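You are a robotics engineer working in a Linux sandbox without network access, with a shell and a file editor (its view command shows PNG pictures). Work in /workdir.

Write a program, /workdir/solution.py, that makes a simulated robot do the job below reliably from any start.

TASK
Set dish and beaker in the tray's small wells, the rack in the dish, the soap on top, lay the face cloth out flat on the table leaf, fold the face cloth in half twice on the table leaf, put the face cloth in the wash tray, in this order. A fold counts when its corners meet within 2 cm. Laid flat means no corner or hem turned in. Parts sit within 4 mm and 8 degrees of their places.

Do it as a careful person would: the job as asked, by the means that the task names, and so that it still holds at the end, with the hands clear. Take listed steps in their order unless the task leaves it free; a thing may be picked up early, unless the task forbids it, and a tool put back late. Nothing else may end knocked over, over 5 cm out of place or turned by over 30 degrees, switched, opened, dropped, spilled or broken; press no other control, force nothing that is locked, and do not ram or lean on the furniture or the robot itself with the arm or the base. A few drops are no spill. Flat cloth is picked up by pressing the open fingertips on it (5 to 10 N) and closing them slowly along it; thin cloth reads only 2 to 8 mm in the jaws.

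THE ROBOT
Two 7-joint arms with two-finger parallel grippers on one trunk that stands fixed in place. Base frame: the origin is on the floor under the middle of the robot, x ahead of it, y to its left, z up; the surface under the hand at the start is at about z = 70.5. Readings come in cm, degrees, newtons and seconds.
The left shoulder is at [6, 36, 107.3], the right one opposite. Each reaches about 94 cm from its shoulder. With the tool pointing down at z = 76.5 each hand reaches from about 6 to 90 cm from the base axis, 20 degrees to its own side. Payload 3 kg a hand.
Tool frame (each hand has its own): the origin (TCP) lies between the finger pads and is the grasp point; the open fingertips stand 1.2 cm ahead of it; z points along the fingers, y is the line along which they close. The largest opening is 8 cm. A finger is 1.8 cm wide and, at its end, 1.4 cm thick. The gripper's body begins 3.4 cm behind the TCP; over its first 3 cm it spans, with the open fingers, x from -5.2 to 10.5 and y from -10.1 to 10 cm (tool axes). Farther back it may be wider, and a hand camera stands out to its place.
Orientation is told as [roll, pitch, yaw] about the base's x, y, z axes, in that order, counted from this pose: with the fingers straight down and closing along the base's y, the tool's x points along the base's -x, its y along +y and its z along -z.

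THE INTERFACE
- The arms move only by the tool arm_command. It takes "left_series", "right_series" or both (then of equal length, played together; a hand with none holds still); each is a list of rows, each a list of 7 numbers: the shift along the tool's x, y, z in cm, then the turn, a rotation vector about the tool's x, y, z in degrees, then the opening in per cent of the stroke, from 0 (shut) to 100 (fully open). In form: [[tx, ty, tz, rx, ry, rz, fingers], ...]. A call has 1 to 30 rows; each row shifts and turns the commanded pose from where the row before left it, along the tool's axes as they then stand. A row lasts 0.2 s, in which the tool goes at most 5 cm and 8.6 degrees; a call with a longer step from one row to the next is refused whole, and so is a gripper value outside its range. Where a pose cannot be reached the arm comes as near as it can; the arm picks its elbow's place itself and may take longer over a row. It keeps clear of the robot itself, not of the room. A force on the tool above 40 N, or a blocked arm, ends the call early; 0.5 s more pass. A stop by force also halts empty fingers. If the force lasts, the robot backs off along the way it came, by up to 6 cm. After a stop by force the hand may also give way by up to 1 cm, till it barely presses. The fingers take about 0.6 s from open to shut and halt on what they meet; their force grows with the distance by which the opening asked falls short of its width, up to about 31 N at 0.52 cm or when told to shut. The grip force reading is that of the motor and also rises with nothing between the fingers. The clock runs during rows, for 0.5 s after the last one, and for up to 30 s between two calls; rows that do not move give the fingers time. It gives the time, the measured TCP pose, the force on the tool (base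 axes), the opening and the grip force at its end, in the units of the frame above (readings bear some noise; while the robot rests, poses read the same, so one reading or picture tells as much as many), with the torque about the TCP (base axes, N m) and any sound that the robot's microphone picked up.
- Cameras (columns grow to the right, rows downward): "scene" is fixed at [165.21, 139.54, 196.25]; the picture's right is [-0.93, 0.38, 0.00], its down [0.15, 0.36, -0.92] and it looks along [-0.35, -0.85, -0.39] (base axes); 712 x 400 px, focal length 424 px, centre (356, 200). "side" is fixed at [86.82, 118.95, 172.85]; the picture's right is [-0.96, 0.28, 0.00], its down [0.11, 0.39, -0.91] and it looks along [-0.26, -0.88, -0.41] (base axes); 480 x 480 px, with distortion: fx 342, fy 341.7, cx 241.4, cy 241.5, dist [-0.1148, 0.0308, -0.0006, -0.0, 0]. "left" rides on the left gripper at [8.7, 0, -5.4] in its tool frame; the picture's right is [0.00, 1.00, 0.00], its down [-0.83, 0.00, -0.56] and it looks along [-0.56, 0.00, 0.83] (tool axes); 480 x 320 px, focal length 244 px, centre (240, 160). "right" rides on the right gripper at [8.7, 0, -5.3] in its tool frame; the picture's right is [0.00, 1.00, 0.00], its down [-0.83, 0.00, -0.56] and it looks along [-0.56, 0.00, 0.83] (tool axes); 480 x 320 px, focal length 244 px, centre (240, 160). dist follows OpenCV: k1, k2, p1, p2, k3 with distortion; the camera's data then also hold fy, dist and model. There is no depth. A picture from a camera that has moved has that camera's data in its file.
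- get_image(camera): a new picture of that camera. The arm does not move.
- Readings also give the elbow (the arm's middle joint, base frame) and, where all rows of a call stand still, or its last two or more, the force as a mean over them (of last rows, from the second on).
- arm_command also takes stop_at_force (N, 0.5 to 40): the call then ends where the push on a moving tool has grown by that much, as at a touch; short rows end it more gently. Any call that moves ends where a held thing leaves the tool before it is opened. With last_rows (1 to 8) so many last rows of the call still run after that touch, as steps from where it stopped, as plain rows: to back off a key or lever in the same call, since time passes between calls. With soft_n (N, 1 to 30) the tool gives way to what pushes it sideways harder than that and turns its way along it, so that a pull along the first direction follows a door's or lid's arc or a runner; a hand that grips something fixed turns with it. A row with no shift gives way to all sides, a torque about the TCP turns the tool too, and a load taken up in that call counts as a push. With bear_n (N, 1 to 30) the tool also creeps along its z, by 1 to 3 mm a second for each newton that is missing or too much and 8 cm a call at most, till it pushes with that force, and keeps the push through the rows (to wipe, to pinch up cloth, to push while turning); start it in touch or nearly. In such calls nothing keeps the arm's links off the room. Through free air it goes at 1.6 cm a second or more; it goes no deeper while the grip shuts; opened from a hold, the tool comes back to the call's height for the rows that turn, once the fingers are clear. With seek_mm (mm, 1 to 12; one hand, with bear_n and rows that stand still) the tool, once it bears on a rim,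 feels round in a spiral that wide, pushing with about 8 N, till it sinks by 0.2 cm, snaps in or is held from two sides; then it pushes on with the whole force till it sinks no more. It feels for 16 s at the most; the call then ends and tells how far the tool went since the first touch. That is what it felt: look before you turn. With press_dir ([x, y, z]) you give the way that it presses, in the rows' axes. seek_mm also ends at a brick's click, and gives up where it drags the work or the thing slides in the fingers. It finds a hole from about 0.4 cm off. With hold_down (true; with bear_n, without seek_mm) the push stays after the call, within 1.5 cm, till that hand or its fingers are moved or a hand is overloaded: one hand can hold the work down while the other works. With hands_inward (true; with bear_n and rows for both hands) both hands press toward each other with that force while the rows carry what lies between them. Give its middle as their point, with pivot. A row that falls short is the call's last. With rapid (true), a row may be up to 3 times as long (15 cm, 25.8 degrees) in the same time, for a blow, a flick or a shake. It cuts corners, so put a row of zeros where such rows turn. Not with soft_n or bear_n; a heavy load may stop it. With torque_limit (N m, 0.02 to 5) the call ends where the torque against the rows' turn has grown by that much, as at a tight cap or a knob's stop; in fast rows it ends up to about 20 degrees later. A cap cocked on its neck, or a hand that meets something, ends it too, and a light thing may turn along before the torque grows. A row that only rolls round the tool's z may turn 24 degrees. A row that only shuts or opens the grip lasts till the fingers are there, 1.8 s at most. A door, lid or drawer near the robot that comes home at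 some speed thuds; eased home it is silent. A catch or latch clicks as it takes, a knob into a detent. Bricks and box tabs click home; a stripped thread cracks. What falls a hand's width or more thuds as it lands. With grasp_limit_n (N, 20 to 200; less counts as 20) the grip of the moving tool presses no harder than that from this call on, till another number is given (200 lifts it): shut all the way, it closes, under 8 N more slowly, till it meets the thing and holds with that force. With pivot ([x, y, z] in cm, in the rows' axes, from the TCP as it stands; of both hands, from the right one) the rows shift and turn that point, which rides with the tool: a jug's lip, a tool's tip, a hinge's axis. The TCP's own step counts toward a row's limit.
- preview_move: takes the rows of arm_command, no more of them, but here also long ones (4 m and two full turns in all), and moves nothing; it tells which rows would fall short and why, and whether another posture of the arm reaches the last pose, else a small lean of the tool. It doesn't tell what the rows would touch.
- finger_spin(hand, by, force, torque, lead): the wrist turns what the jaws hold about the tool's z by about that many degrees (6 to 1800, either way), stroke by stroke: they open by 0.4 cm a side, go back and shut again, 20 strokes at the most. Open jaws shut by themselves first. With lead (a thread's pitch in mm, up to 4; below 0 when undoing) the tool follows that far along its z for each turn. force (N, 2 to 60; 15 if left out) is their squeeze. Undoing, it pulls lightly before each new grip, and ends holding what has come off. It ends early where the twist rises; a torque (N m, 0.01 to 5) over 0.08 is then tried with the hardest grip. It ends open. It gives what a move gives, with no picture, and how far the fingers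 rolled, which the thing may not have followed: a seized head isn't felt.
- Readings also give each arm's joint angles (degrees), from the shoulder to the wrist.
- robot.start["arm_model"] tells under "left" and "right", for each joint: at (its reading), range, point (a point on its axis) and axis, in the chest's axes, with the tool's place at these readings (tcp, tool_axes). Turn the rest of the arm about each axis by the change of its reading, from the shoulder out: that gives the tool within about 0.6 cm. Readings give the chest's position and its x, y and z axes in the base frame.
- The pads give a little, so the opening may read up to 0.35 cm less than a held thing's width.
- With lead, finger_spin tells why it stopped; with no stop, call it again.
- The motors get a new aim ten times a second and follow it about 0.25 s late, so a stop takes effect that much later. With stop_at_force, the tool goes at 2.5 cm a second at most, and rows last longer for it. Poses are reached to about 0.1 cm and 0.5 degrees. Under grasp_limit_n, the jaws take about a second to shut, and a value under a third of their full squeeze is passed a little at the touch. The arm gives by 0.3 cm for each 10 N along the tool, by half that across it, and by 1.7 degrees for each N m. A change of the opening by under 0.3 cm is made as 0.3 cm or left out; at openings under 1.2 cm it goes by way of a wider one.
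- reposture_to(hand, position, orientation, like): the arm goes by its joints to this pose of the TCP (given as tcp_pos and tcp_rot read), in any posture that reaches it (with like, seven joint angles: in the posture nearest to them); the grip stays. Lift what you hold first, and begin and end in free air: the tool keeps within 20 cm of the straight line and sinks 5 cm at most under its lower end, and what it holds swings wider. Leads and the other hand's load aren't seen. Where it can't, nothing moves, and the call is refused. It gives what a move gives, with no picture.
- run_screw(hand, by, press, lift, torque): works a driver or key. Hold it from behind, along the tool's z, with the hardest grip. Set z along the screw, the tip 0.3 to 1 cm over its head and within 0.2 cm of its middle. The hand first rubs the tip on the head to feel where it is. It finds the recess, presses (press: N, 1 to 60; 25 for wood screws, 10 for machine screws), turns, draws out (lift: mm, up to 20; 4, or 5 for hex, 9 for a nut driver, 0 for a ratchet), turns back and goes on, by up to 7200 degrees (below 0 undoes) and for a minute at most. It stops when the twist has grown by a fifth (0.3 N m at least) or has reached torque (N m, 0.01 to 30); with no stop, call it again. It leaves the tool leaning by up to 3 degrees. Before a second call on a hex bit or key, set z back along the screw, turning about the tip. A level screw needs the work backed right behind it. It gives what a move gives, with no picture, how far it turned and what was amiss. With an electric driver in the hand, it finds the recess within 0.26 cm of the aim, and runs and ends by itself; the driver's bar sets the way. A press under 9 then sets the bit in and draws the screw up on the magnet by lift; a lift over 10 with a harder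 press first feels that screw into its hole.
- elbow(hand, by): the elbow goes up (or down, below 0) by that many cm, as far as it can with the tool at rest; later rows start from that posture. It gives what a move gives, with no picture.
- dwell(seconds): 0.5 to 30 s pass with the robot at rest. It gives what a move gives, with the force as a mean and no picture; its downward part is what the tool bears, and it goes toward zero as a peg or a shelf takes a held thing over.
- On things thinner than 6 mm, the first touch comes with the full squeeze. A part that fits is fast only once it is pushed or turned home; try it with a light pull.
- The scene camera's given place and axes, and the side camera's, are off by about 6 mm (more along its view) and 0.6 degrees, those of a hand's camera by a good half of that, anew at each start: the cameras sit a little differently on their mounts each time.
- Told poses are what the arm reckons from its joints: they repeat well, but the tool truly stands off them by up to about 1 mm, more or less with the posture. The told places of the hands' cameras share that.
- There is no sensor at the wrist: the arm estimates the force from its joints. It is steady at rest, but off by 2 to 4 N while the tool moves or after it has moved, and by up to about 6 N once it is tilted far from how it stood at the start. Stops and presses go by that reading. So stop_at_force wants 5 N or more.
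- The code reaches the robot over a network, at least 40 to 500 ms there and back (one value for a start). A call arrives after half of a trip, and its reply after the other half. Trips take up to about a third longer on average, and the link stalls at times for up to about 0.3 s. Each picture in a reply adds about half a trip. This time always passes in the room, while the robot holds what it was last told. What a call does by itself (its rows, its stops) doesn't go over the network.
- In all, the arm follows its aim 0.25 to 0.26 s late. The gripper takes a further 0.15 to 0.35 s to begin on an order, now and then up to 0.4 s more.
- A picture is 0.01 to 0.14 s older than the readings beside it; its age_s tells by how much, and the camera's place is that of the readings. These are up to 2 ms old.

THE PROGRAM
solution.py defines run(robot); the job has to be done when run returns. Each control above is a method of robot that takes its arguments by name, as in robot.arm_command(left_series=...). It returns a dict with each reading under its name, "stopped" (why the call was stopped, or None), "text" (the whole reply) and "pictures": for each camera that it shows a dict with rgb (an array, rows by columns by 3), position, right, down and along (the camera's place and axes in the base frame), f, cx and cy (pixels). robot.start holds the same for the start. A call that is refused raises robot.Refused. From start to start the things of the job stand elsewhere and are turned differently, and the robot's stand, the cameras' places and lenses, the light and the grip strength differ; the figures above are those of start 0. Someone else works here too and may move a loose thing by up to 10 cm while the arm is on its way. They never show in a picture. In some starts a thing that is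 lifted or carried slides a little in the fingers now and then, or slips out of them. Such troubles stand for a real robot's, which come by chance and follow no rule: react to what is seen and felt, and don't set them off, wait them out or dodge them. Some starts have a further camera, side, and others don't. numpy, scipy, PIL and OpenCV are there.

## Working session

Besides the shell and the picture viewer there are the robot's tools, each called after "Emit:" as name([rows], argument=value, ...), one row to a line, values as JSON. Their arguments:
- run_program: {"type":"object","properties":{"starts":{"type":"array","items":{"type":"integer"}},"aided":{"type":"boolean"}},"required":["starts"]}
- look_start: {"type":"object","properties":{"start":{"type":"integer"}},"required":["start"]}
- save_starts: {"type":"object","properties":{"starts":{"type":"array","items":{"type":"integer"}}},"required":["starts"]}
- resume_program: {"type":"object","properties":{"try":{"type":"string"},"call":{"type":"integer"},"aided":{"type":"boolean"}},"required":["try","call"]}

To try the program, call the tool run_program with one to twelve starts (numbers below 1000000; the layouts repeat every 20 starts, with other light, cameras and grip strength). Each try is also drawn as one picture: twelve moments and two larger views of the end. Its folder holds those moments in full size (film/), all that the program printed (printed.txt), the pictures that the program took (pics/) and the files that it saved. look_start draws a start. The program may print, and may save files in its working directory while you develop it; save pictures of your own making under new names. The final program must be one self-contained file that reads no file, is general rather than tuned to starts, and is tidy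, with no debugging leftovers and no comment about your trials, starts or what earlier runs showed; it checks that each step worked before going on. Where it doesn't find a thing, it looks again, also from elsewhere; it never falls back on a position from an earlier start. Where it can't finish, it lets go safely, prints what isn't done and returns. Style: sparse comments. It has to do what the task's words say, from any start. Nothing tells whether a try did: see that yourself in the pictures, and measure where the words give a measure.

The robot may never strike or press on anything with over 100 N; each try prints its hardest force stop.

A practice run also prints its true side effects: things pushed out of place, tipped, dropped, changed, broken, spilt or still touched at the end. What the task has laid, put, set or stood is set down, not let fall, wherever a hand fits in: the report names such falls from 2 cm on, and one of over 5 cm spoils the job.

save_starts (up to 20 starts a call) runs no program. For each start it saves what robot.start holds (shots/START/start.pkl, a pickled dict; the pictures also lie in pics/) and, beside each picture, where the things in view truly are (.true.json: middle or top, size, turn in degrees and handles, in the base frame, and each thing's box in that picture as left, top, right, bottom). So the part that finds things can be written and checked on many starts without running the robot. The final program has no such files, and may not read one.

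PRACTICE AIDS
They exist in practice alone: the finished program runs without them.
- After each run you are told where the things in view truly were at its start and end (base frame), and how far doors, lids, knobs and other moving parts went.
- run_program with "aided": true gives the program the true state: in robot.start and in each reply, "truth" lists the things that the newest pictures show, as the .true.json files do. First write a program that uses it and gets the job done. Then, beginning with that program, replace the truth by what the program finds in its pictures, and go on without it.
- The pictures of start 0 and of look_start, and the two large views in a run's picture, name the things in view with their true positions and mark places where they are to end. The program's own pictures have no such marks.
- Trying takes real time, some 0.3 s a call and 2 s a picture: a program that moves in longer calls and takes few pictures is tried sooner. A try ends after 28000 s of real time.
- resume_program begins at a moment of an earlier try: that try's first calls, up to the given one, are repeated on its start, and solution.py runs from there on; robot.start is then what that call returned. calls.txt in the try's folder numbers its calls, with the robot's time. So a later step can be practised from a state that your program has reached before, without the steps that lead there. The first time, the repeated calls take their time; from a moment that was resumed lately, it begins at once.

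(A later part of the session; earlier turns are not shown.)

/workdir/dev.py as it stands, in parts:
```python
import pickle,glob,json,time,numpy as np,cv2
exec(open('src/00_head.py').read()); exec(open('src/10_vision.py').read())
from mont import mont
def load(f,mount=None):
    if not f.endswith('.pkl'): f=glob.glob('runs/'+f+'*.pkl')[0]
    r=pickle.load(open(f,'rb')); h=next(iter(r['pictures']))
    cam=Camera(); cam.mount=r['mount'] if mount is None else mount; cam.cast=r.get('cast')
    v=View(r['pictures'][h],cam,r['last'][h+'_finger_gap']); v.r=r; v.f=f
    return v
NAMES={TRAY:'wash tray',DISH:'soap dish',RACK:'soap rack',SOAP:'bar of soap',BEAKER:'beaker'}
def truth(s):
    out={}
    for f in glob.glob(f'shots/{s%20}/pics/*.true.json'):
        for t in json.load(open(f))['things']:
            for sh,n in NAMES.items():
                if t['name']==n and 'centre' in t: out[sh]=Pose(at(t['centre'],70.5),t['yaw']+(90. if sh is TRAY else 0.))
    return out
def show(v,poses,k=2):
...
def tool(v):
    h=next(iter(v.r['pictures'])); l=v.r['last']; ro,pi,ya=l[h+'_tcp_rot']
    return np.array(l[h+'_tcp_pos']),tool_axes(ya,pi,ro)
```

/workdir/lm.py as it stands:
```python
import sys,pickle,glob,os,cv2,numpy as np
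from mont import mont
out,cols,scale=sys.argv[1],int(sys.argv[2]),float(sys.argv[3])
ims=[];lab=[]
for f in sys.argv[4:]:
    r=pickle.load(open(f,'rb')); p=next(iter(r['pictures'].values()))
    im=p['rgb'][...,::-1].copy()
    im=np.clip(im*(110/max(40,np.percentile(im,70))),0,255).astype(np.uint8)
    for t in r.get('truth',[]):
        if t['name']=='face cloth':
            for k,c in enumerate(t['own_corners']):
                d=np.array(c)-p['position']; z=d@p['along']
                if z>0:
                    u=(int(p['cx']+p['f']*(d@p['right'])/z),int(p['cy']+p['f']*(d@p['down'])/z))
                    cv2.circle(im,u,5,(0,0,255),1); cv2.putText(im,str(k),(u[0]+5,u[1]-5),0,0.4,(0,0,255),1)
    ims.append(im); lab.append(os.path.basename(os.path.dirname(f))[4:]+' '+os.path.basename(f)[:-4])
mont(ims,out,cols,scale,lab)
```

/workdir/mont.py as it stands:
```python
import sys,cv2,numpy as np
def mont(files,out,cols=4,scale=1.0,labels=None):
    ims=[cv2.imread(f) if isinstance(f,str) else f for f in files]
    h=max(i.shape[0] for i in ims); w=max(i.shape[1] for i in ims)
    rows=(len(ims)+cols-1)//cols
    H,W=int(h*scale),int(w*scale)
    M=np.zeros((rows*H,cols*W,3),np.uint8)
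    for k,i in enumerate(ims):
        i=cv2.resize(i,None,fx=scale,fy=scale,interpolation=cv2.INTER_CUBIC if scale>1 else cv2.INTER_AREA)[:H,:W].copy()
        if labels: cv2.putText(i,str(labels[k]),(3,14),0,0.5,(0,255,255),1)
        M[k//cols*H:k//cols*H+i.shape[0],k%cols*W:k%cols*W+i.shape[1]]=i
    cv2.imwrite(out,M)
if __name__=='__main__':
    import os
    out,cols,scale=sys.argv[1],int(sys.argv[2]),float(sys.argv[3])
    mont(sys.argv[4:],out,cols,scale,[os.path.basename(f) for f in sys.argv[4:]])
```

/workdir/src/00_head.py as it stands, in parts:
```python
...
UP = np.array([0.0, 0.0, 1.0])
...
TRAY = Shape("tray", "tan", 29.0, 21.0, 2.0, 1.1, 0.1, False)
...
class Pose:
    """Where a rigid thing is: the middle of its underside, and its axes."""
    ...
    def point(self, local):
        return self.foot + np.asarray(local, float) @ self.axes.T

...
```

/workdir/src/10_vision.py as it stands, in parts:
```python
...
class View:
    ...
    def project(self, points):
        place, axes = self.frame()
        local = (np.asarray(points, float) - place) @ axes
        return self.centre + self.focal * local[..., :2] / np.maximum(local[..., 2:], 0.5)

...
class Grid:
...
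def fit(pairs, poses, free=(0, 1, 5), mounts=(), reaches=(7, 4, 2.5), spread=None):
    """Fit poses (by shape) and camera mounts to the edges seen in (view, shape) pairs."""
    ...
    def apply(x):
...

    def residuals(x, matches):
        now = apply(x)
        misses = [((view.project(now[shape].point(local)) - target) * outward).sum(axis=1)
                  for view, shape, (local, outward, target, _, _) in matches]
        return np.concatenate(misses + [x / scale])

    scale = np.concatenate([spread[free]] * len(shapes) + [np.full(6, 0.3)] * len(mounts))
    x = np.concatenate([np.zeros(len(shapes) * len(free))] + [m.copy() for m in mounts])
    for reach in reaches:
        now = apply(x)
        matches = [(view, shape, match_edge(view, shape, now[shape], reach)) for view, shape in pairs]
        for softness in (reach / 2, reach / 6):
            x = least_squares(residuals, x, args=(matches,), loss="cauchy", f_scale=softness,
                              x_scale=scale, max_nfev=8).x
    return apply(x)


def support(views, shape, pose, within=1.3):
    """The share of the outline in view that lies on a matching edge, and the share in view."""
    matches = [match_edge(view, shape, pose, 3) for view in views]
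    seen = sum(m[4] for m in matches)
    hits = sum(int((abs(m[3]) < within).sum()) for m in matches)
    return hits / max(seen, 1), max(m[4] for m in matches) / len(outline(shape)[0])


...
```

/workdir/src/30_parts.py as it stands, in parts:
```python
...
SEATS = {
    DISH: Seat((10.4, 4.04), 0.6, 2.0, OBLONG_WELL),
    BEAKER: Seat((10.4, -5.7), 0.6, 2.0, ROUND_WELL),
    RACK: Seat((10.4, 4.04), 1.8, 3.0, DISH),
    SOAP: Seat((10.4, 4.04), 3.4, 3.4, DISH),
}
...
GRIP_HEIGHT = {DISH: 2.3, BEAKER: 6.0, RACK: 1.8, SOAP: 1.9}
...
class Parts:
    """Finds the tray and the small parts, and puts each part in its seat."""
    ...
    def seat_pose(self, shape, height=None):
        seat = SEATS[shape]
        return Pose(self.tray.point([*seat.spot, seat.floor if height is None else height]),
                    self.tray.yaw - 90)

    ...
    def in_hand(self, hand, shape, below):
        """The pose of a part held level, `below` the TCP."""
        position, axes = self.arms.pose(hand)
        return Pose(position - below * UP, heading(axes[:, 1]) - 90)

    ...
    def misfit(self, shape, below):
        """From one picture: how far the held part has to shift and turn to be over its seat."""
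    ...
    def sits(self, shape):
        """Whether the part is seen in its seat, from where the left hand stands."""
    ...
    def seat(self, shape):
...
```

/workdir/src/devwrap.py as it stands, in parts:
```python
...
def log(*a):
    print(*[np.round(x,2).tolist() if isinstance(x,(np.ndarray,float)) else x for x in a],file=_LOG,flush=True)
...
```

```bash
cd /workdir; grep -h -E "^(misfit|sits)" runs/006_start{4,9,13}/log.txt | cut -c1-100 | paste - - | cut -c1-200; grep -H -E "stopped|sound|short" runs/006_*/log.txt | cut -c1-230; grep -n -B6 -A3 "find-inspect" runs/006_start9/log.txt | cut -c1-150 | head -70
```

```text
misfit dish 2.3 [-0.06, 0.08, 0.0] -0.57	sits dish True [-0.3, -0.0, 0.0] -90.32
misfit beaker 6.0 [-0.63, 0.12, 0.0] 0	misfit beaker 6.0 [-0.14, -0.59, 0.0] 0
misfit beaker 6.0 [0.01, 0.47, 0.0] 0	misfit beaker 6.0 [-0.07, 0.06, 0.0] 0
sits beaker True [-0.05, 0.02, 0.0] -81.45	misfit rack 1.8 [-0.01, 0.07, 0.0] -0.33
sits rack True [-0.18, -0.14, 0.0] -90.75	misfit soap 1.9 [-0.18, -0.11, 0.0] -2.87
sits soap True [-0.14, 0.04, 0.0] -90.24	misfit dish 2.3 [-0.04, 0.04, 0.0] 1.23
misfit dish 2.01 [-0.19, -0.16, 0.0] -0.48	sits dish True [-0.16, -0.13, 0.0] -89.58
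misfit beaker 6.0 [-0.21, -0.0, 0.0] 0	sits beaker True [-0.03, 0.01, 0.0] -81.2
misfit rack 1.8 [-0.13, 0.03, 0.0] 0.55	sits rack True [-0.11, -0.11, 0.0] -89.5
misfit soap 1.9 [-0.02, 0.04, 0.0] -1.4	sits soap True [-0.04, 0.13, 0.0] -88.35
misfit dish 2.3 [-0.07, -0.01, 0.0] 0.17	sits dish True [-0.03, -0.01, 0.0] -89.83
misfit beaker 6.0 [-0.11, -0.01, 0.0] 0	sits beaker True [-0.06, -0.02, 0.0] -80.72
misfit rack 1.8 [0.25, -0.03, 0.0] -0.44	sits rack True [0.01, -0.11, 0.0] -90.43
misfit soap 1.9 [0.03, -0.09, 0.0] 0.22	sits soap False [0.04, 0.41, 0.0] -90.23
misfit soap 1.9 [0.06, 0.19, 0.0] 0.12	sits soap True [0.02, 0.02, 0.0] -89.69
runs/006_start13/log.txt:  t52 lower-move 7 {'stop_at_force': 6} ('l', [39.57, 17.47, 77.08], [0.0, -0.3, -90.0], [0.5, -0.8, 1.6], 5.34) stopped in row 7 (left hand): the force on the tool changed by as much as was asked; the c
runs/006_start13/log.txt:  t159 lower-move 5 {'stop_at_force': 6} ('l', [54.85, 20.39, 75.81], [0.0, 0.0, -90.1], [0.8, 1.1, 1.0], 4.14) stopped in row 5 (left hand): the force on the tool changed by as much as was asked; the c
runs/006_start15/log.txt:  t43 lower-move 7 {'stop_at_force': 6} ('l', [39.4, 17.45, 79.48], [0.3, -0.1, -89.9], [0.6, -1.2, -1.3], 5.28) stopped in row 2 (left hand): the force on the tool changed by as much as was asked; the c
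runs/006_start15/log.txt:  t93 lower-move 10 {'stop_at_force': 6} ('l', [54.96, 10.68, 77.22], [-0.1, 0.1, -89.6], [-2.8, -0.5, -1.6], 5.38) stopped in row 10 (left hand): the force on the tool changed by as much as was asked; the
runs/006_start15/log.txt:  t113 lower-move 6 {'stop_at_force': 6} ('l', [54.68, 20.27, 75.84], [-0.1, -0.2, -89.2], [1.4, -1.2, -0.4], 4.47) stopped in row 4 (left hand): the force on the tool changed by as much as was asked; the 
runs/006_start15/log.txt:  t167 lower-move 4 {'stop_at_force': 6} ('l', [54.99, 20.39, 76.18], [0.1, 0.1, -89.9], [-0.8, 1.3, 0.3], 4.11) stopped in row 4 (left hand): the force on the tool changed by as much as was asked; the c
runs/006_start19/log.txt:  t96 lower-move 10 {'stop_at_force': 6} ('l', [74.85, 25.83, 77.13], [0.1, -0.1, -87.5], [0.1, 0.9, 1.1], 5.36) stopped in row 10 (left hand): the force on the tool changed by as much as was asked; the 
runs/006_start4/log.txt:  t105 lower-move 11 {'stop_at_force': 6} ('r', [48.45, -25.37, 72.59], [-0.1, 0.1, -0.3], [0.4, -0.6, 1.3], 4.51) stopped in row 11 (right hand): the force on the tool changed by as much as was asked; the
runs/006_start4/log.txt:  t154 carry-move 16  ('l', [57.13, 0.07, 76.81], [0.0, -0.3, -95.3], [-1.8, -0.7, 1.6], 0.0) stopped in row 6 (left hand): the held thing left the tool; the commanded pose is now the 
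runs/006_start4/log.txt:  t186 lower-move 4 {'stop_at_force': 6} ('l', [64.74, 20.46, 75.82], [0.0, 0.0, -90.5], [-1.7, -0.2, 1.7], 4.13) stopped in row 4 (left hand): the force on the tool changed by as much as was asked; the c
runs/006_start5/log.txt:  t78 lower-move 8 {'stop_at_force': 6} ('l', [64.91, 30.52, 74.73], [0.2, 0.1, -90.5], [0.0, -1.9, -1.5], 5.78) stopped in row 6 (left hand): the force on the tool changed by as much as was asked; the c
runs/006_start5/log.txt:  t128 lower-move 11 {'stop_at_force': 6} ('r', [66.63, -1.47, 72.75], [-0.2, 0.0, 0.1], [-2.0, 1.7, 1.1], 4.47) stopped in row 11 (right hand): the force on the tool changed by as much as was asked; the
runs/006_start5/log.txt:  t153 lower-move 6 {'stop_at_force': 6} ('l', [64.98, 30.52, 75.29], [-0.1, 0.0, -90.3], [-1.5, -1.3, 0.4], 4.51) stopped in row 6 (left hand): the force on the tool changed by as much as was asked; the c
runs/006_start5/log.txt:  t182 lower-move 4 {'stop_at_force': 6} ('l', [65.0, 30.19, 76.14], [0.0, 0.3, -90.0], [-0.1, -1.4, -0.2], 4.16) stopped in row 4 (left hand): the force on the tool changed by as much as was asked; the c
runs/006_start9/log.txt:  t44 lower-move 7 {'stop_at_force': 6} ('l', [54.51, 22.49, 77.08], [0.1, -0.1, -90.1], [0.3, 0.5, -0.2], 5.38) stopped in row 7 (left hand): the force on the tool changed by as much as was asked; the c
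runs/006_start9/log.txt:  t65 lower-move 8 {'stop_at_force': 6} ('l', [69.95, 25.59, 74.51], [0.3, -0.2, -88.9], [-1.2, -0.1, -2.5], 5.79) stopped in row 8 (left hand): the force on the tool changed by as much as was asked; the c
runs/006_start9/log.txt:  t154 carry-move 4  ('r', [64.65, -27.65, 76.41], [-0.1, 0.2, 163.2], [1.2, -1.9, -0.7], 3.16) stopped in row 4 (right hand): the held thing left the tool; the commanded pose is now the
runs/006_start9/log.txt:  t176 pick-move 7 {'stop_at_force': 7} ('r', [64.42, -27.78, 72.33], [-8.4, -0.4, 162.4], [0.7, -1.9, 3.0], 5.4) stopped in row 7 (right hand): the force on the tool changed by as much as was asked; the 
runs/006_start9/log.txt:  t181 carry-move 25  ('r', [65.06, -24.54, 76.33], [-6.6, -0.2, 129.0], [1.1, -2.7, 1.6], 1.05) stopped in row 6 (right hand): the held thing left the tool; the commanded pose is now the
runs/006_start9/log.txt:  t212 lower-move 11 {'stop_at_force': 6} ('r', [67.82, -7.05, 72.43], [-0.1, 0.1, 0.2], [0.2, -1.6, 1.4], 4.15) stopped in row 11 (right hand): the force on the tool changed by as much as was asked; the
112-  t153 pick-grip 5  ('r', [64.62, -27.66, 72.35], [0.0, -0.1, 163.3], [3.1, 0.1, 1.3], 4.15) 
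113-  t154 carry-move 4  ('r', [64.65, -27.65, 76.41], [-0.1, 0.2, 163.2], [1.2, -1.9, -0.7], 3.16) stopped in row 4 (right hand): the held thing left
114-  t156 release-grip 3  ('r', [64.6, -27.65, 76.41], [-0.1, 0.1, 163.2], [2.1, -2.0, -0.4], 5.24) 
115-  t158 release-move 4  ('r', [64.65, -27.64, 79.9], [-0.1, 0.1, 163.2], [1.4, -1.1, 1.5], 5.24) 
116-  t159 shift-move 2  ('r', [64.59, -27.7, 84.2], [-0.1, 0.1, 163.2], [3.7, -1.0, -0.7], 8.0) 
117-  t164 travel-move 24  ('r', [69.77, -27.58, 90.09], [0.0, 27.2, -0.1], [0.8, -1.8, 1.9], 8.0) 
118:look 27 right find-inspect 
119-  t167 travel-move 11  ('r', [64.84, -27.37, 90.56], [-0.3, 12.9, 70.2], [2.6, -1.0, -1.3], 8.0) 
120:look 28 right find-inspect 
121-  t171 travel-move 15  ('r', [64.27, -28.88, 79.31], [-8.4, -0.3, 162.0], [1.5, -1.2, -0.8], 8.0) 
122-look 29 right shift_part-pick 
123-  t173 pick-move 4  ('r', [64.29, -28.2, 75.36], [-7.9, -0.1, 162.0], [3.4, -1.6, 0.6], 5.4) 
--
128-  t180 carry-move 4  ('r', [64.36, -27.79, 76.42], [-8.4, -0.4, 162.4], [0.5, -1.7, -0.4], 4.32) 
129-  t181 carry-move 25  ('r', [65.06, -24.54, 76.33], [-6.6, -0.2, 129.0], [1.1, -2.7, 1.6], 1.05) stopped in row 6 (right hand): the held thing lef
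130-  t183 release-grip 3  ('r', [65.05, -24.49, 76.34], [-6.7, -0.1, 129.0], [1.6, -2.5, 1.6], 5.2) 
131-  t184 release-move 4  ('r', [65.05, -24.48, 79.87], [-6.7, -0.1, 129.0], [0.2, -0.7, 1.2], 5.2) 
132-  t185 shift-move 2  ('r', [65.07, -24.52, 84.11], [-6.7, -0.1, 129.0], [0.8, -1.7, -0.3], 8.0) 
133-  t190 travel-move 19  ('r', [70.03, -25.62, 90.0], [0.0, 27.3, -0.2], [1.6, -0.9, -1.2], 8.0) 
134:look 31 right find-inspect 
135-  t192 travel-move 11  ('r', [64.9, -25.31, 90.67], [-0.2, 13.0, 70.4], [1.9, 0.1, 1.8], 8.0) 
136:look 32 right find-inspect 
137-  t196 travel-move 13  ('r', [64.35, -27.77, 79.72], [-0.1, 0.1, 151.2], [0.0, -1.4, 2.0], 8.0) 
138-look 33 right shift_part-pick 
139-  t198 pick-move 4  ('r', [64.43, -27.68, 75.68], [0.0, -0.1, 151.1], [1.4, -0.3, 0.4], 5.4) 
```

```bash
cd /workdir && grep -n -A22 "t3[0-9] pick-grip" runs/006_start15/log.txt | cut -c1-140 | head -16; ls runs/006_start4/*misfit* runs/006_start15/L01* runs/006_start13/*sits* | tr '\n' ' '; python3 lm.py v/a.png 4 0.8 $(ls runs/006_start4/*misfit* | sed -n 2,5p) runs/006_start15/L01[0-2]* $(ls runs/006_start13/*sits* | sed -n 4p)
```

```text
24:  t38 pick-grip 5  ('l', [49.42, 0.12, 76.52], [-0.1, 0.1, -89.8], [0.7, -0.5, -1.7], 5.3) 
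25-  t40 carry-move 4  ('l', [49.42, 0.12, 79.56], [-0.1, 0.1, -89.8], [0.1, -0.9, -1.7], 5.3) 
26-  t42 carry-move 8  ('l', [39.44, 17.44, 79.57], [0.3, -0.2, -89.9], [1.6, -1.9, -2.7], 5.28) 
27-  t43 lower-move 7 {'stop_at_force': 6} ('l', [39.4, 17.45, 79.48], [0.3, -0.1, -89.9], [0.6, -1.2, -1.3], 5.28) stopped in row 2 (left h
28-  t44 release-grip 3  ('l', [39.39, 17.45, 79.47], [0.2, -0.1, -89.9], [0.9, -1.6, -1.1], 6.37) 
29-  t46 release-move 4  ('l', [39.41, 17.44, 82.93], [0.3, -0.1, -90.0], [1.2, -2.1, -2.5], 6.37) 
30-  t47 shift-move 3  ('l', [39.42, 17.45, 88.97], [0.3, -0.1, -90.0], [-0.1, -1.9, -2.6], 7.98) 
31-  t49 travel-move 8  ('l', [58.53, -0.26, 79.87], [-0.3, 0.2, -90.0], [0.9, -1.7, -1.7], 7.98) 
32-look 10 left seat-pick 
33-  t50 pick-move 3  ('l', [58.68, -0.46, 75.88], [0.2, -0.1, -90.5], [-0.3, -2.5, -0.4], 6.97) 
34-look 11 left seat-pick 
35-  t51 pick-move 2  ('l', [58.58, -0.45, 75.9], [0.3, -0.1, -90.0], [1.1, -2.5, 0.6], 6.97) 
36-  t53 pick-move 7 {'stop_at_force': 7} ('l', [58.57, -0.32, 72.82], [-0.2, 0.2, -90.0], [2.6, -0.7, 1.6], 6.97) 
37-  t56 pick-grip 5  ('l', [58.54, -0.32, 72.83], [-0.4, -0.2, -90.1], [1.9, -0.6, 0.8], 5.77) 
38-  t57 carry-move 4  ('l', [58.54, -0.32, 76.43], [-0.4, -0.2, -90.1], [2.2, -2.0, -4.9], 5.77) 
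39-  t59 carry-move 9  ('l', [54.87, 20.51, 76.37], [-0.1, 0.1, -89.7], [0.2, -1.7, -2.3], 5.77) 
runs/006_start13/L013_l_sits-sits.pkl runs/006_start13/L017_l_sits-sits.pkl runs/006_start13/L021_l_sits-sits.pkl runs/006_start13/L025_l_sits-sits.pkl runs/006_start13/L031_l_sits-sits.pkl runs/006_start15/L010_l_seat-pick.pkl runs/006_start15/L011_l_seat-pick.pkl runs/006_start15/L012_l_misfit-misfit.pkl runs/006_start15/L013_l_sits-sits.pkl runs/006_start15/L014_l_seat-pick.pkl runs/006_start15/L015_l_find-inspect.pkl runs/006_start15/L016_l_find-inspect.pkl runs/006_start15/L017_l_seat-pick.pkl runs/006_start15/L018_l_seat-pick.pkl runs/006_start15/L019_l_misfit-misfit.pkl runs/006_start4/L010_l_misfit-misfit.pkl runs/006_start4/L014_l_misfit-misfit.pkl runs/006_start4/L015_l_misfit-misfit.pkl runs/006_start4/L016_l_misfit-misfit.pkl runs/006_start4/L017_l_misfit-misfit.pkl runs/006_start4/L023_l_misfit-misfit.pkl runs/006_start4/L031_l_misfit-misfit.pkl 
```

View /workdir/v/a.png

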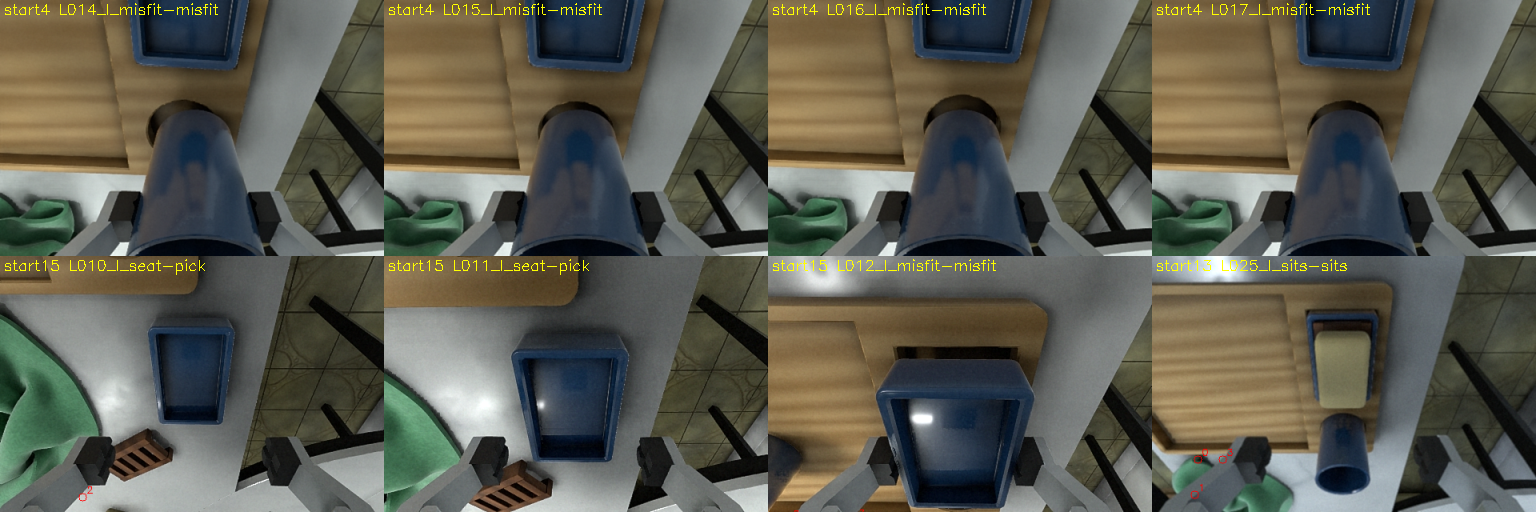

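```bash
cd /workdir && cat > t4.py <<'E'
from dev import *
np.set_printoptions(precision=2,suppress=True)
exec(open('src/20_motion.py').read()); exec(open('src/30_parts.py').read())
def tr(v):
    out={}
    for t in v.r['truth']:
        for sh,n in NAMES.items():
            if t['name']==n and 'centre' in t: out[sh]=Pose(np.array(t['centre'])-UP*sh.height/2,t['yaw']+(90. if sh is TRAY else 0.))
    return out
class A:
    def look(s,h): return s.v
    def pose(s,h): return tool(s.v)
import sys
for d in sorted(glob.glob('runs/%s_*'%sys.argv[1])):
    names=[l.split()[1] for l in open(d+'/log.txt') if l.startswith(('misfit','sits'))]
    for f,n in zip(sorted(glob.glob(d+'/*misfit*')+glob.glob(d+'/*sits*')),names):
        a=A(); a.v=v=load(f); T=tr(v); s={k.name:k for k in SEATS}[n]
        P=Parts(a); P.poses[TRAY]=T.get(TRAY,truth(int(d.split('start')[1]))[TRAY]); seat=P.seat_pose(s)
        if s not in T: continue
        if 'misfit' in f:
            m=P.misfit(s,GRIP_HEIGHT[s]); print(d[9:],f[len(d)+1:][:4],n,'misfit',m[0][:2],'err',(m[0]-(seat.foot-T[s].foot))[:2],'below %.2f'%(tool(v)[0][2]-T[s].foot[2]-GRIP_HEIGHT[s]))
        else:
            ok=P.sits(s); e=(P.poses[s].foot-seat.foot)-(T[s].foot-seat.foot)
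            if np.abs(e[:2]).max()>.17 or not ok: print(d[9:],f[len(d)+1:][:4],n,'sits',ok,'true',(T[s].foot-seat.foot),'err',e[:2])
E
python3 t4.py 006
```

```text
start13 L012 dish misfit [-0.07 -0.02] err [ 0.03 -0.06] below 0.01
start13 L016 beaker misfit [-0.11 -0.01] err [-0.11 -0.11] below -0.03
start13 L020 rack misfit [ 0.25 -0.03] err [-0.05 -0.07] below 0.04
start13 L024 soap misfit [ 0.03 -0.08] err [-0.07 -0.02] below 0.01
start13 L030 soap misfit [0.06 0.19] err [-0.04  0.05] below -0.06
start15 L012 dish misfit [-0.01  0.05] err [-0.01  0.01] below -0.03
start15 L019 beaker misfit [-0.02 -0.14] err [ 0.08 -0.04] below 0.11
start15 L023 rack misfit [-0.16 -0.26] err [-0.16 -0.3 ] below 0.55
start15 L024 rack misfit [0.42 0.01] err [ 0.22 -0.33] below 0.60
start15 L030 soap misfit [-0.02 -0.24] err [ 0.18 -0.18] below 0.40
start19 L012 dish misfit [-0.    0.08] err [-0.1   0.04] below -0.01
start19 L016 beaker misfit [-0.52  0.11] err [0.08 0.01] below 0.06
start19 L017 beaker misfit [-0.1  -0.06] err [-0.1  -0.06] below 0.03
start19 L023 rack misfit [-0.01  0.07] err [-0.01  0.03] below -0.04
start19 L024 rack sits True true [ 0.   -0.04  0.  ] err [-0.09 -0.17]
start19 L027 soap misfit [-0.11  0.13] err [-0.11  0.09] below -0.01
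start4 L010 dish misfit [-0.06  0.08] err [-0.16 -0.06] below 0.01
start4 L014 beaker misfit [-0.63  0.11] err [0.07 0.01] below -0.03
start4 L015 beaker misfit [-0.16 -0.02] err [-0.06 -0.02] below 0.01
start4 L016 beaker misfit [0.01 0.47] err [ 0.01 -0.13] below -0.02
start4 L017 beaker misfit [-0.07  0.06] err [-0.07 -0.04] below -0.01
start4 L023 rack misfit [-0.01  0.07] err [-0.01 -0.07] below -0.06
start4 L031 soap misfit [-0.18 -0.11] err [-0.08 -0.05] below -0.01
start5 L016 dish misfit [ 0.08 -0.03] err [-0.02  0.03] below 0.01
start5 L017 dish misfit [-0.08 -0.01] err [0.02 0.05] below -0.06
start5 L021 beaker misfit [0.01 0.12] err [0.01 0.02] below -0.05
start5 L027 rack misfit [-0.02 -0.07] err [-0.02 -0.01] below 0.10
start5 L028 rack misfit [-0.03  0.05] err [-0.03  0.01] below 0.09
start5 L029 rack sits True true [0.   0.06 0.  ] err [ 0.03 -0.18]
start5 L032 soap misfit [-0.2  -0.17] err [-0.   -0.21] below 0.26
start9 L012 dish misfit [-0.04  0.04] err [-0.04  0.1 ] below -0.12
start9 L013 dish misfit [-0.03  0.02] err [0.07 0.08] below -0.09
start9 L017 beaker misfit [-0.21 -0.  ] err [-0.01 -0.  ] below -0.02
start9 L023 rack misfit [-0.13  0.03] err [-0.03 -0.11] below -0.02
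start9 L037 soap misfit [-0.01  0.04] err [ 0.09 -0.  ] below -0.09
```

```bash
cd /workdir && python3 - <<'E'
p='src/10_vision.py'; s=open(p).read()
s=s.replace('''    def residuals(x, matches):
        now = apply(x)
        misses = [((view.project(now[shape].point(local)) - target) * outward).sum(axis=1)
                  for view, shape, (local, outward, target, _, _) in matches]
        return np.concatenate(misses + [x / scale])
''','''    def residuals(x, matches, softness):
        now = apply(x)
        misses = np.concatenate([((view.project(now[shape].point(local)) - target) * outward).sum(axis=1)
                                 for view, shape, (local, outward, target, _, _) in matches])
        return np.r_[np.sign(misses) * softness * np.sqrt(np.log1p((misses / softness) ** 2)), x / scale]
''').replace('''            x = least_squares(residuals, x, args=(matches,), loss="cauchy", f_scale=softness,
                              x_scale=scale, max_nfev=8).x
''','''            x = least_squares(residuals, x, args=(matches, softness), x_scale=scale, max_nfev=10).x
''')
open(p,'w').write(s)
E
cat > dev2.py <<'E'
from dev import *
import sys
np.set_printoptions(precision=2,suppress=True)
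exec(open('src/20_motion.py').read()); exec(open('src/30_parts.py').read())
def tr(v):
    out={}
    for t in v.r['truth']:
        for sh,n in NAMES.items():
            if t['name']==n and 'centre' in t: out[sh]=Pose(np.array(t['centre'])-UP*sh.height/2,t['yaw']+(90. if sh is TRAY else 0.))
    return out
class A:
    def look(s,h): return s.v
    def pose(s,h): return tool(s.v)
def hovers(run):
  for d in sorted(glob.glob('runs/%s_*'%run)):
    names=[l.split()[1] for l in open(d+'/log.txt') if l.startswith(('misfit','sits'))]
    for f,n in zip(sorted(glob.glob(d+'/*misfit*')+glob.glob(d+'/*sits*')),names):
        a=A(); a.v=v=load(f); T=tr(v); s={k.name:k for k in SEATS}[n]
        P=Parts(a); P.poses[TRAY]=T.get(TRAY,truth(int(d.split('start')[1]))[TRAY])
        if s in T: yield d[9:]+' '+f[len(d)+1:][:4]+' '+n,'misfit' in f,v,T,s,P
E
cat > t4.py <<'E'
from dev2 import *
ims=[];out=[]
for lab,mis,v,T,s,P in hovers('006'):
    if not mis: continue
    look = s._replace(colour="cool", glossy=False) if s.glossy else s
    g=P.in_hand('left',s,GRIP_HEIGHT[s])
    h=fit([(v,look)],{look:g},free=(0,1,2,5),spread=(1,.03,.3,1,1,.5),reaches=(22,10,5,3))[look]
    h2=fit([(v,look)],{look:g},free=(0,1,2,4,5),spread=(1,.03,.3,1,2,.5),reaches=(22,10,5,3))[look]
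    out.append((s.name,lab,'true dz %.2f'%(T[s].foot-g.foot)[2],'err',h.foot-T[s].foot,'6',h2.foot-T[s].foot,'%.1f'%np.degrees(np.arcsin(h2.axes[2,0])),np.round(support([v],look,h2),2)))
    if lab[:12] in('start15 L023','start15 L030','start5 L032 ','start9 L023 '): ims.append(show(v,{look:h2})[200:,200:760])
for o in sorted(out,key=lambda o:o[0]): print(*o[1:])
mont(ims,'v/a.png',2,1.3)
E
python3 t4.py
```

```text
start13 L016 beaker true dz 0.03 err [ 0.04 -0.   -0.06] 6 [ 0.04 -0.   -0.06] -0.1 [0.88 0.4 ]
start15 L019 beaker true dz -0.11 err [-0.   -0.03 -0.04] 6 [-0.01 -0.02  0.  ] 0.2 [0.88 0.4 ]
start19 L016 beaker true dz -0.06 err [-0.07 -0.05  0.07] 6 [-0.08 -0.05  0.06] -0.1 [0.83 0.4 ]
start19 L017 beaker true dz -0.03 err [ 0.01 -0.07 -0.07] 6 [ 0.01 -0.07 -0.06] 0.2 [0.83 0.4 ]
start4 L014 beaker true dz 0.03 err [0.02 0.03 0.01] 6 [0.02 0.04 0.01] -0.2 [0.88 0.4 ]
start4 L015 beaker true dz -0.01 err [0.04 0.04 0.05] 6 [0.04 0.04 0.04] -0.2 [0.88 0.4 ]
start4 L016 beaker true dz 0.02 err [-0.01  0.12  0.02] 6 [-0.01  0.12  0.01] -0.2 [0.88 0.4 ]
start4 L017 beaker true dz 0.01 err [0.02 0.07 0.08] 6 [0.02 0.07 0.07] -0.3 [0.88 0.4 ]
start5 L021 beaker true dz 0.05 err [-0.04 -0.06  0.03] 6 [-0.04 -0.05  0.03] -0.2 [0.88 0.42]
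start9 L017 beaker true dz 0.02 err [0.03 0.12 0.15] 6 [0.03 0.13 0.15] -0.7 [0.79 0.4 ]
start13 L012 dish true dz -0.01 err [-0.05  0.03  0.03] 6 [-0.06 -0.02 -0.02] 0.6 [0.65 0.49]
start15 L012 dish true dz 0.03 err [-0.01 -0.03 -0.1 ] 6 [ 0.02  0.03 -0.04] -0.7 [0.78 0.49]
start19 L012 dish true dz 0.01 err [-0.04 -0.05  0.02] 6 [-0.04 -0.05  0.01] -0.1 [0.83 0.28]
start4 L010 dish true dz -0.01 err [-0.01  0.06 -0.08] 6 [-0.01  0.06 -0.07] 0.2 [0.86 0.26]
start5 L016 dish true dz -0.01 err [-0.01 -0.12 -0.09] 6 [-0.01 -0.12 -0.07] 0.2 [0.86 0.26]
start5 L017 dish true dz 0.06 err [-0.05 -0.12 -0.15] 6 [-0.05 -0.12 -0.14] 0.1 [0.86 0.26]
start9 L012 dish true dz 0.12 err [ 0.05 -0.08 -0.15] 6 [ 0.03 -0.12 -0.19] 0.4 [0.64 0.51]
start9 L013 dish true dz 0.09 err [-0.03 -0.06 -0.12] 6 [-0.04 -0.12 -0.17] 0.6 [0.6  0.51]
start13 L020 rack true dz -0.04 err [-0.01 -0.03 -0.  ] 6 [-0.01 -0.04 -0.01] 0.1 [0.88 0.36]
start15 L023 rack true dz -0.55 err [ 0.02  0.03 -0.01] 6 [ 0.01 -0.02 -0.06] 0.7 [0.86 0.41]
start15 L024 rack true dz -0.60 err [0.05 0.08 0.04] 6 [ 0.03  0.01 -0.03] 0.7 [0.9  0.43]
start19 L023 rack true dz 0.04 err [-0.05 -0.12 -0.14] 6 [-0.02  0.09  0.11] -1.1 [0.73 0.31]
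start4 L023 rack true dz 0.06 err [-0.04  0.15  0.02] 6 [-0.04  0.15  0.01] -0.1 [0.86 0.2 ]
start5 L027 rack true dz -0.10 err [ 0.05 -0.06  0.01] 6 [ 0.05 -0.1  -0.02] 0.3 [0.86 0.3 ]
start5 L028 rack true dz -0.09 err [ 0.05 -0.06  0.01] 6 [ 0.05 -0.07 -0.  ] 0.2 [0.91 0.31]
start9 L023 rack true dz 0.02 err [0.01 0.07 0.  ] 6 [ 0.   -0.03 -0.09] 0.9 [0.78 0.33]
start13 L024 soap true dz -0.01 err [ 0.03 -0.06 -0.02] 6 [ 0.03 -0.09 -0.04] 0.3 [1.   0.45]
start13 L030 soap true dz 0.06 err [ 0.03 -0.05  0.01] 6 [ 0.03 -0.1  -0.04] 0.6 [1.   0.45]
start15 L030 soap true dz -0.40 err [-0.02 -0.02  0.01] 6 [-0.   -0.1  -0.06] 0.9 [1.   0.47]
start19 L027 soap true dz 0.01 err [ 0.   -0.14 -0.02] 6 [ 0.   -0.14 -0.03] 0.1 [0.92 0.4 ]
start4 L031 soap true dz 0.01 err [ 0.01  0.04 -0.01] 6 [ 0.01  0.04 -0.01] -0.0 [1.   0.19]
start5 L032 soap true dz -0.26 err [-0.    0.02 -0.02] 6 [-0.    0.07  0.02] -0.4 [0.92 0.42]
start9 L037 soap true dz 0.09 err [-0.02 -0.15 -0.15] 6 [-0.02 -0.12 -0.13] -0.3 [1.   0.37]
```

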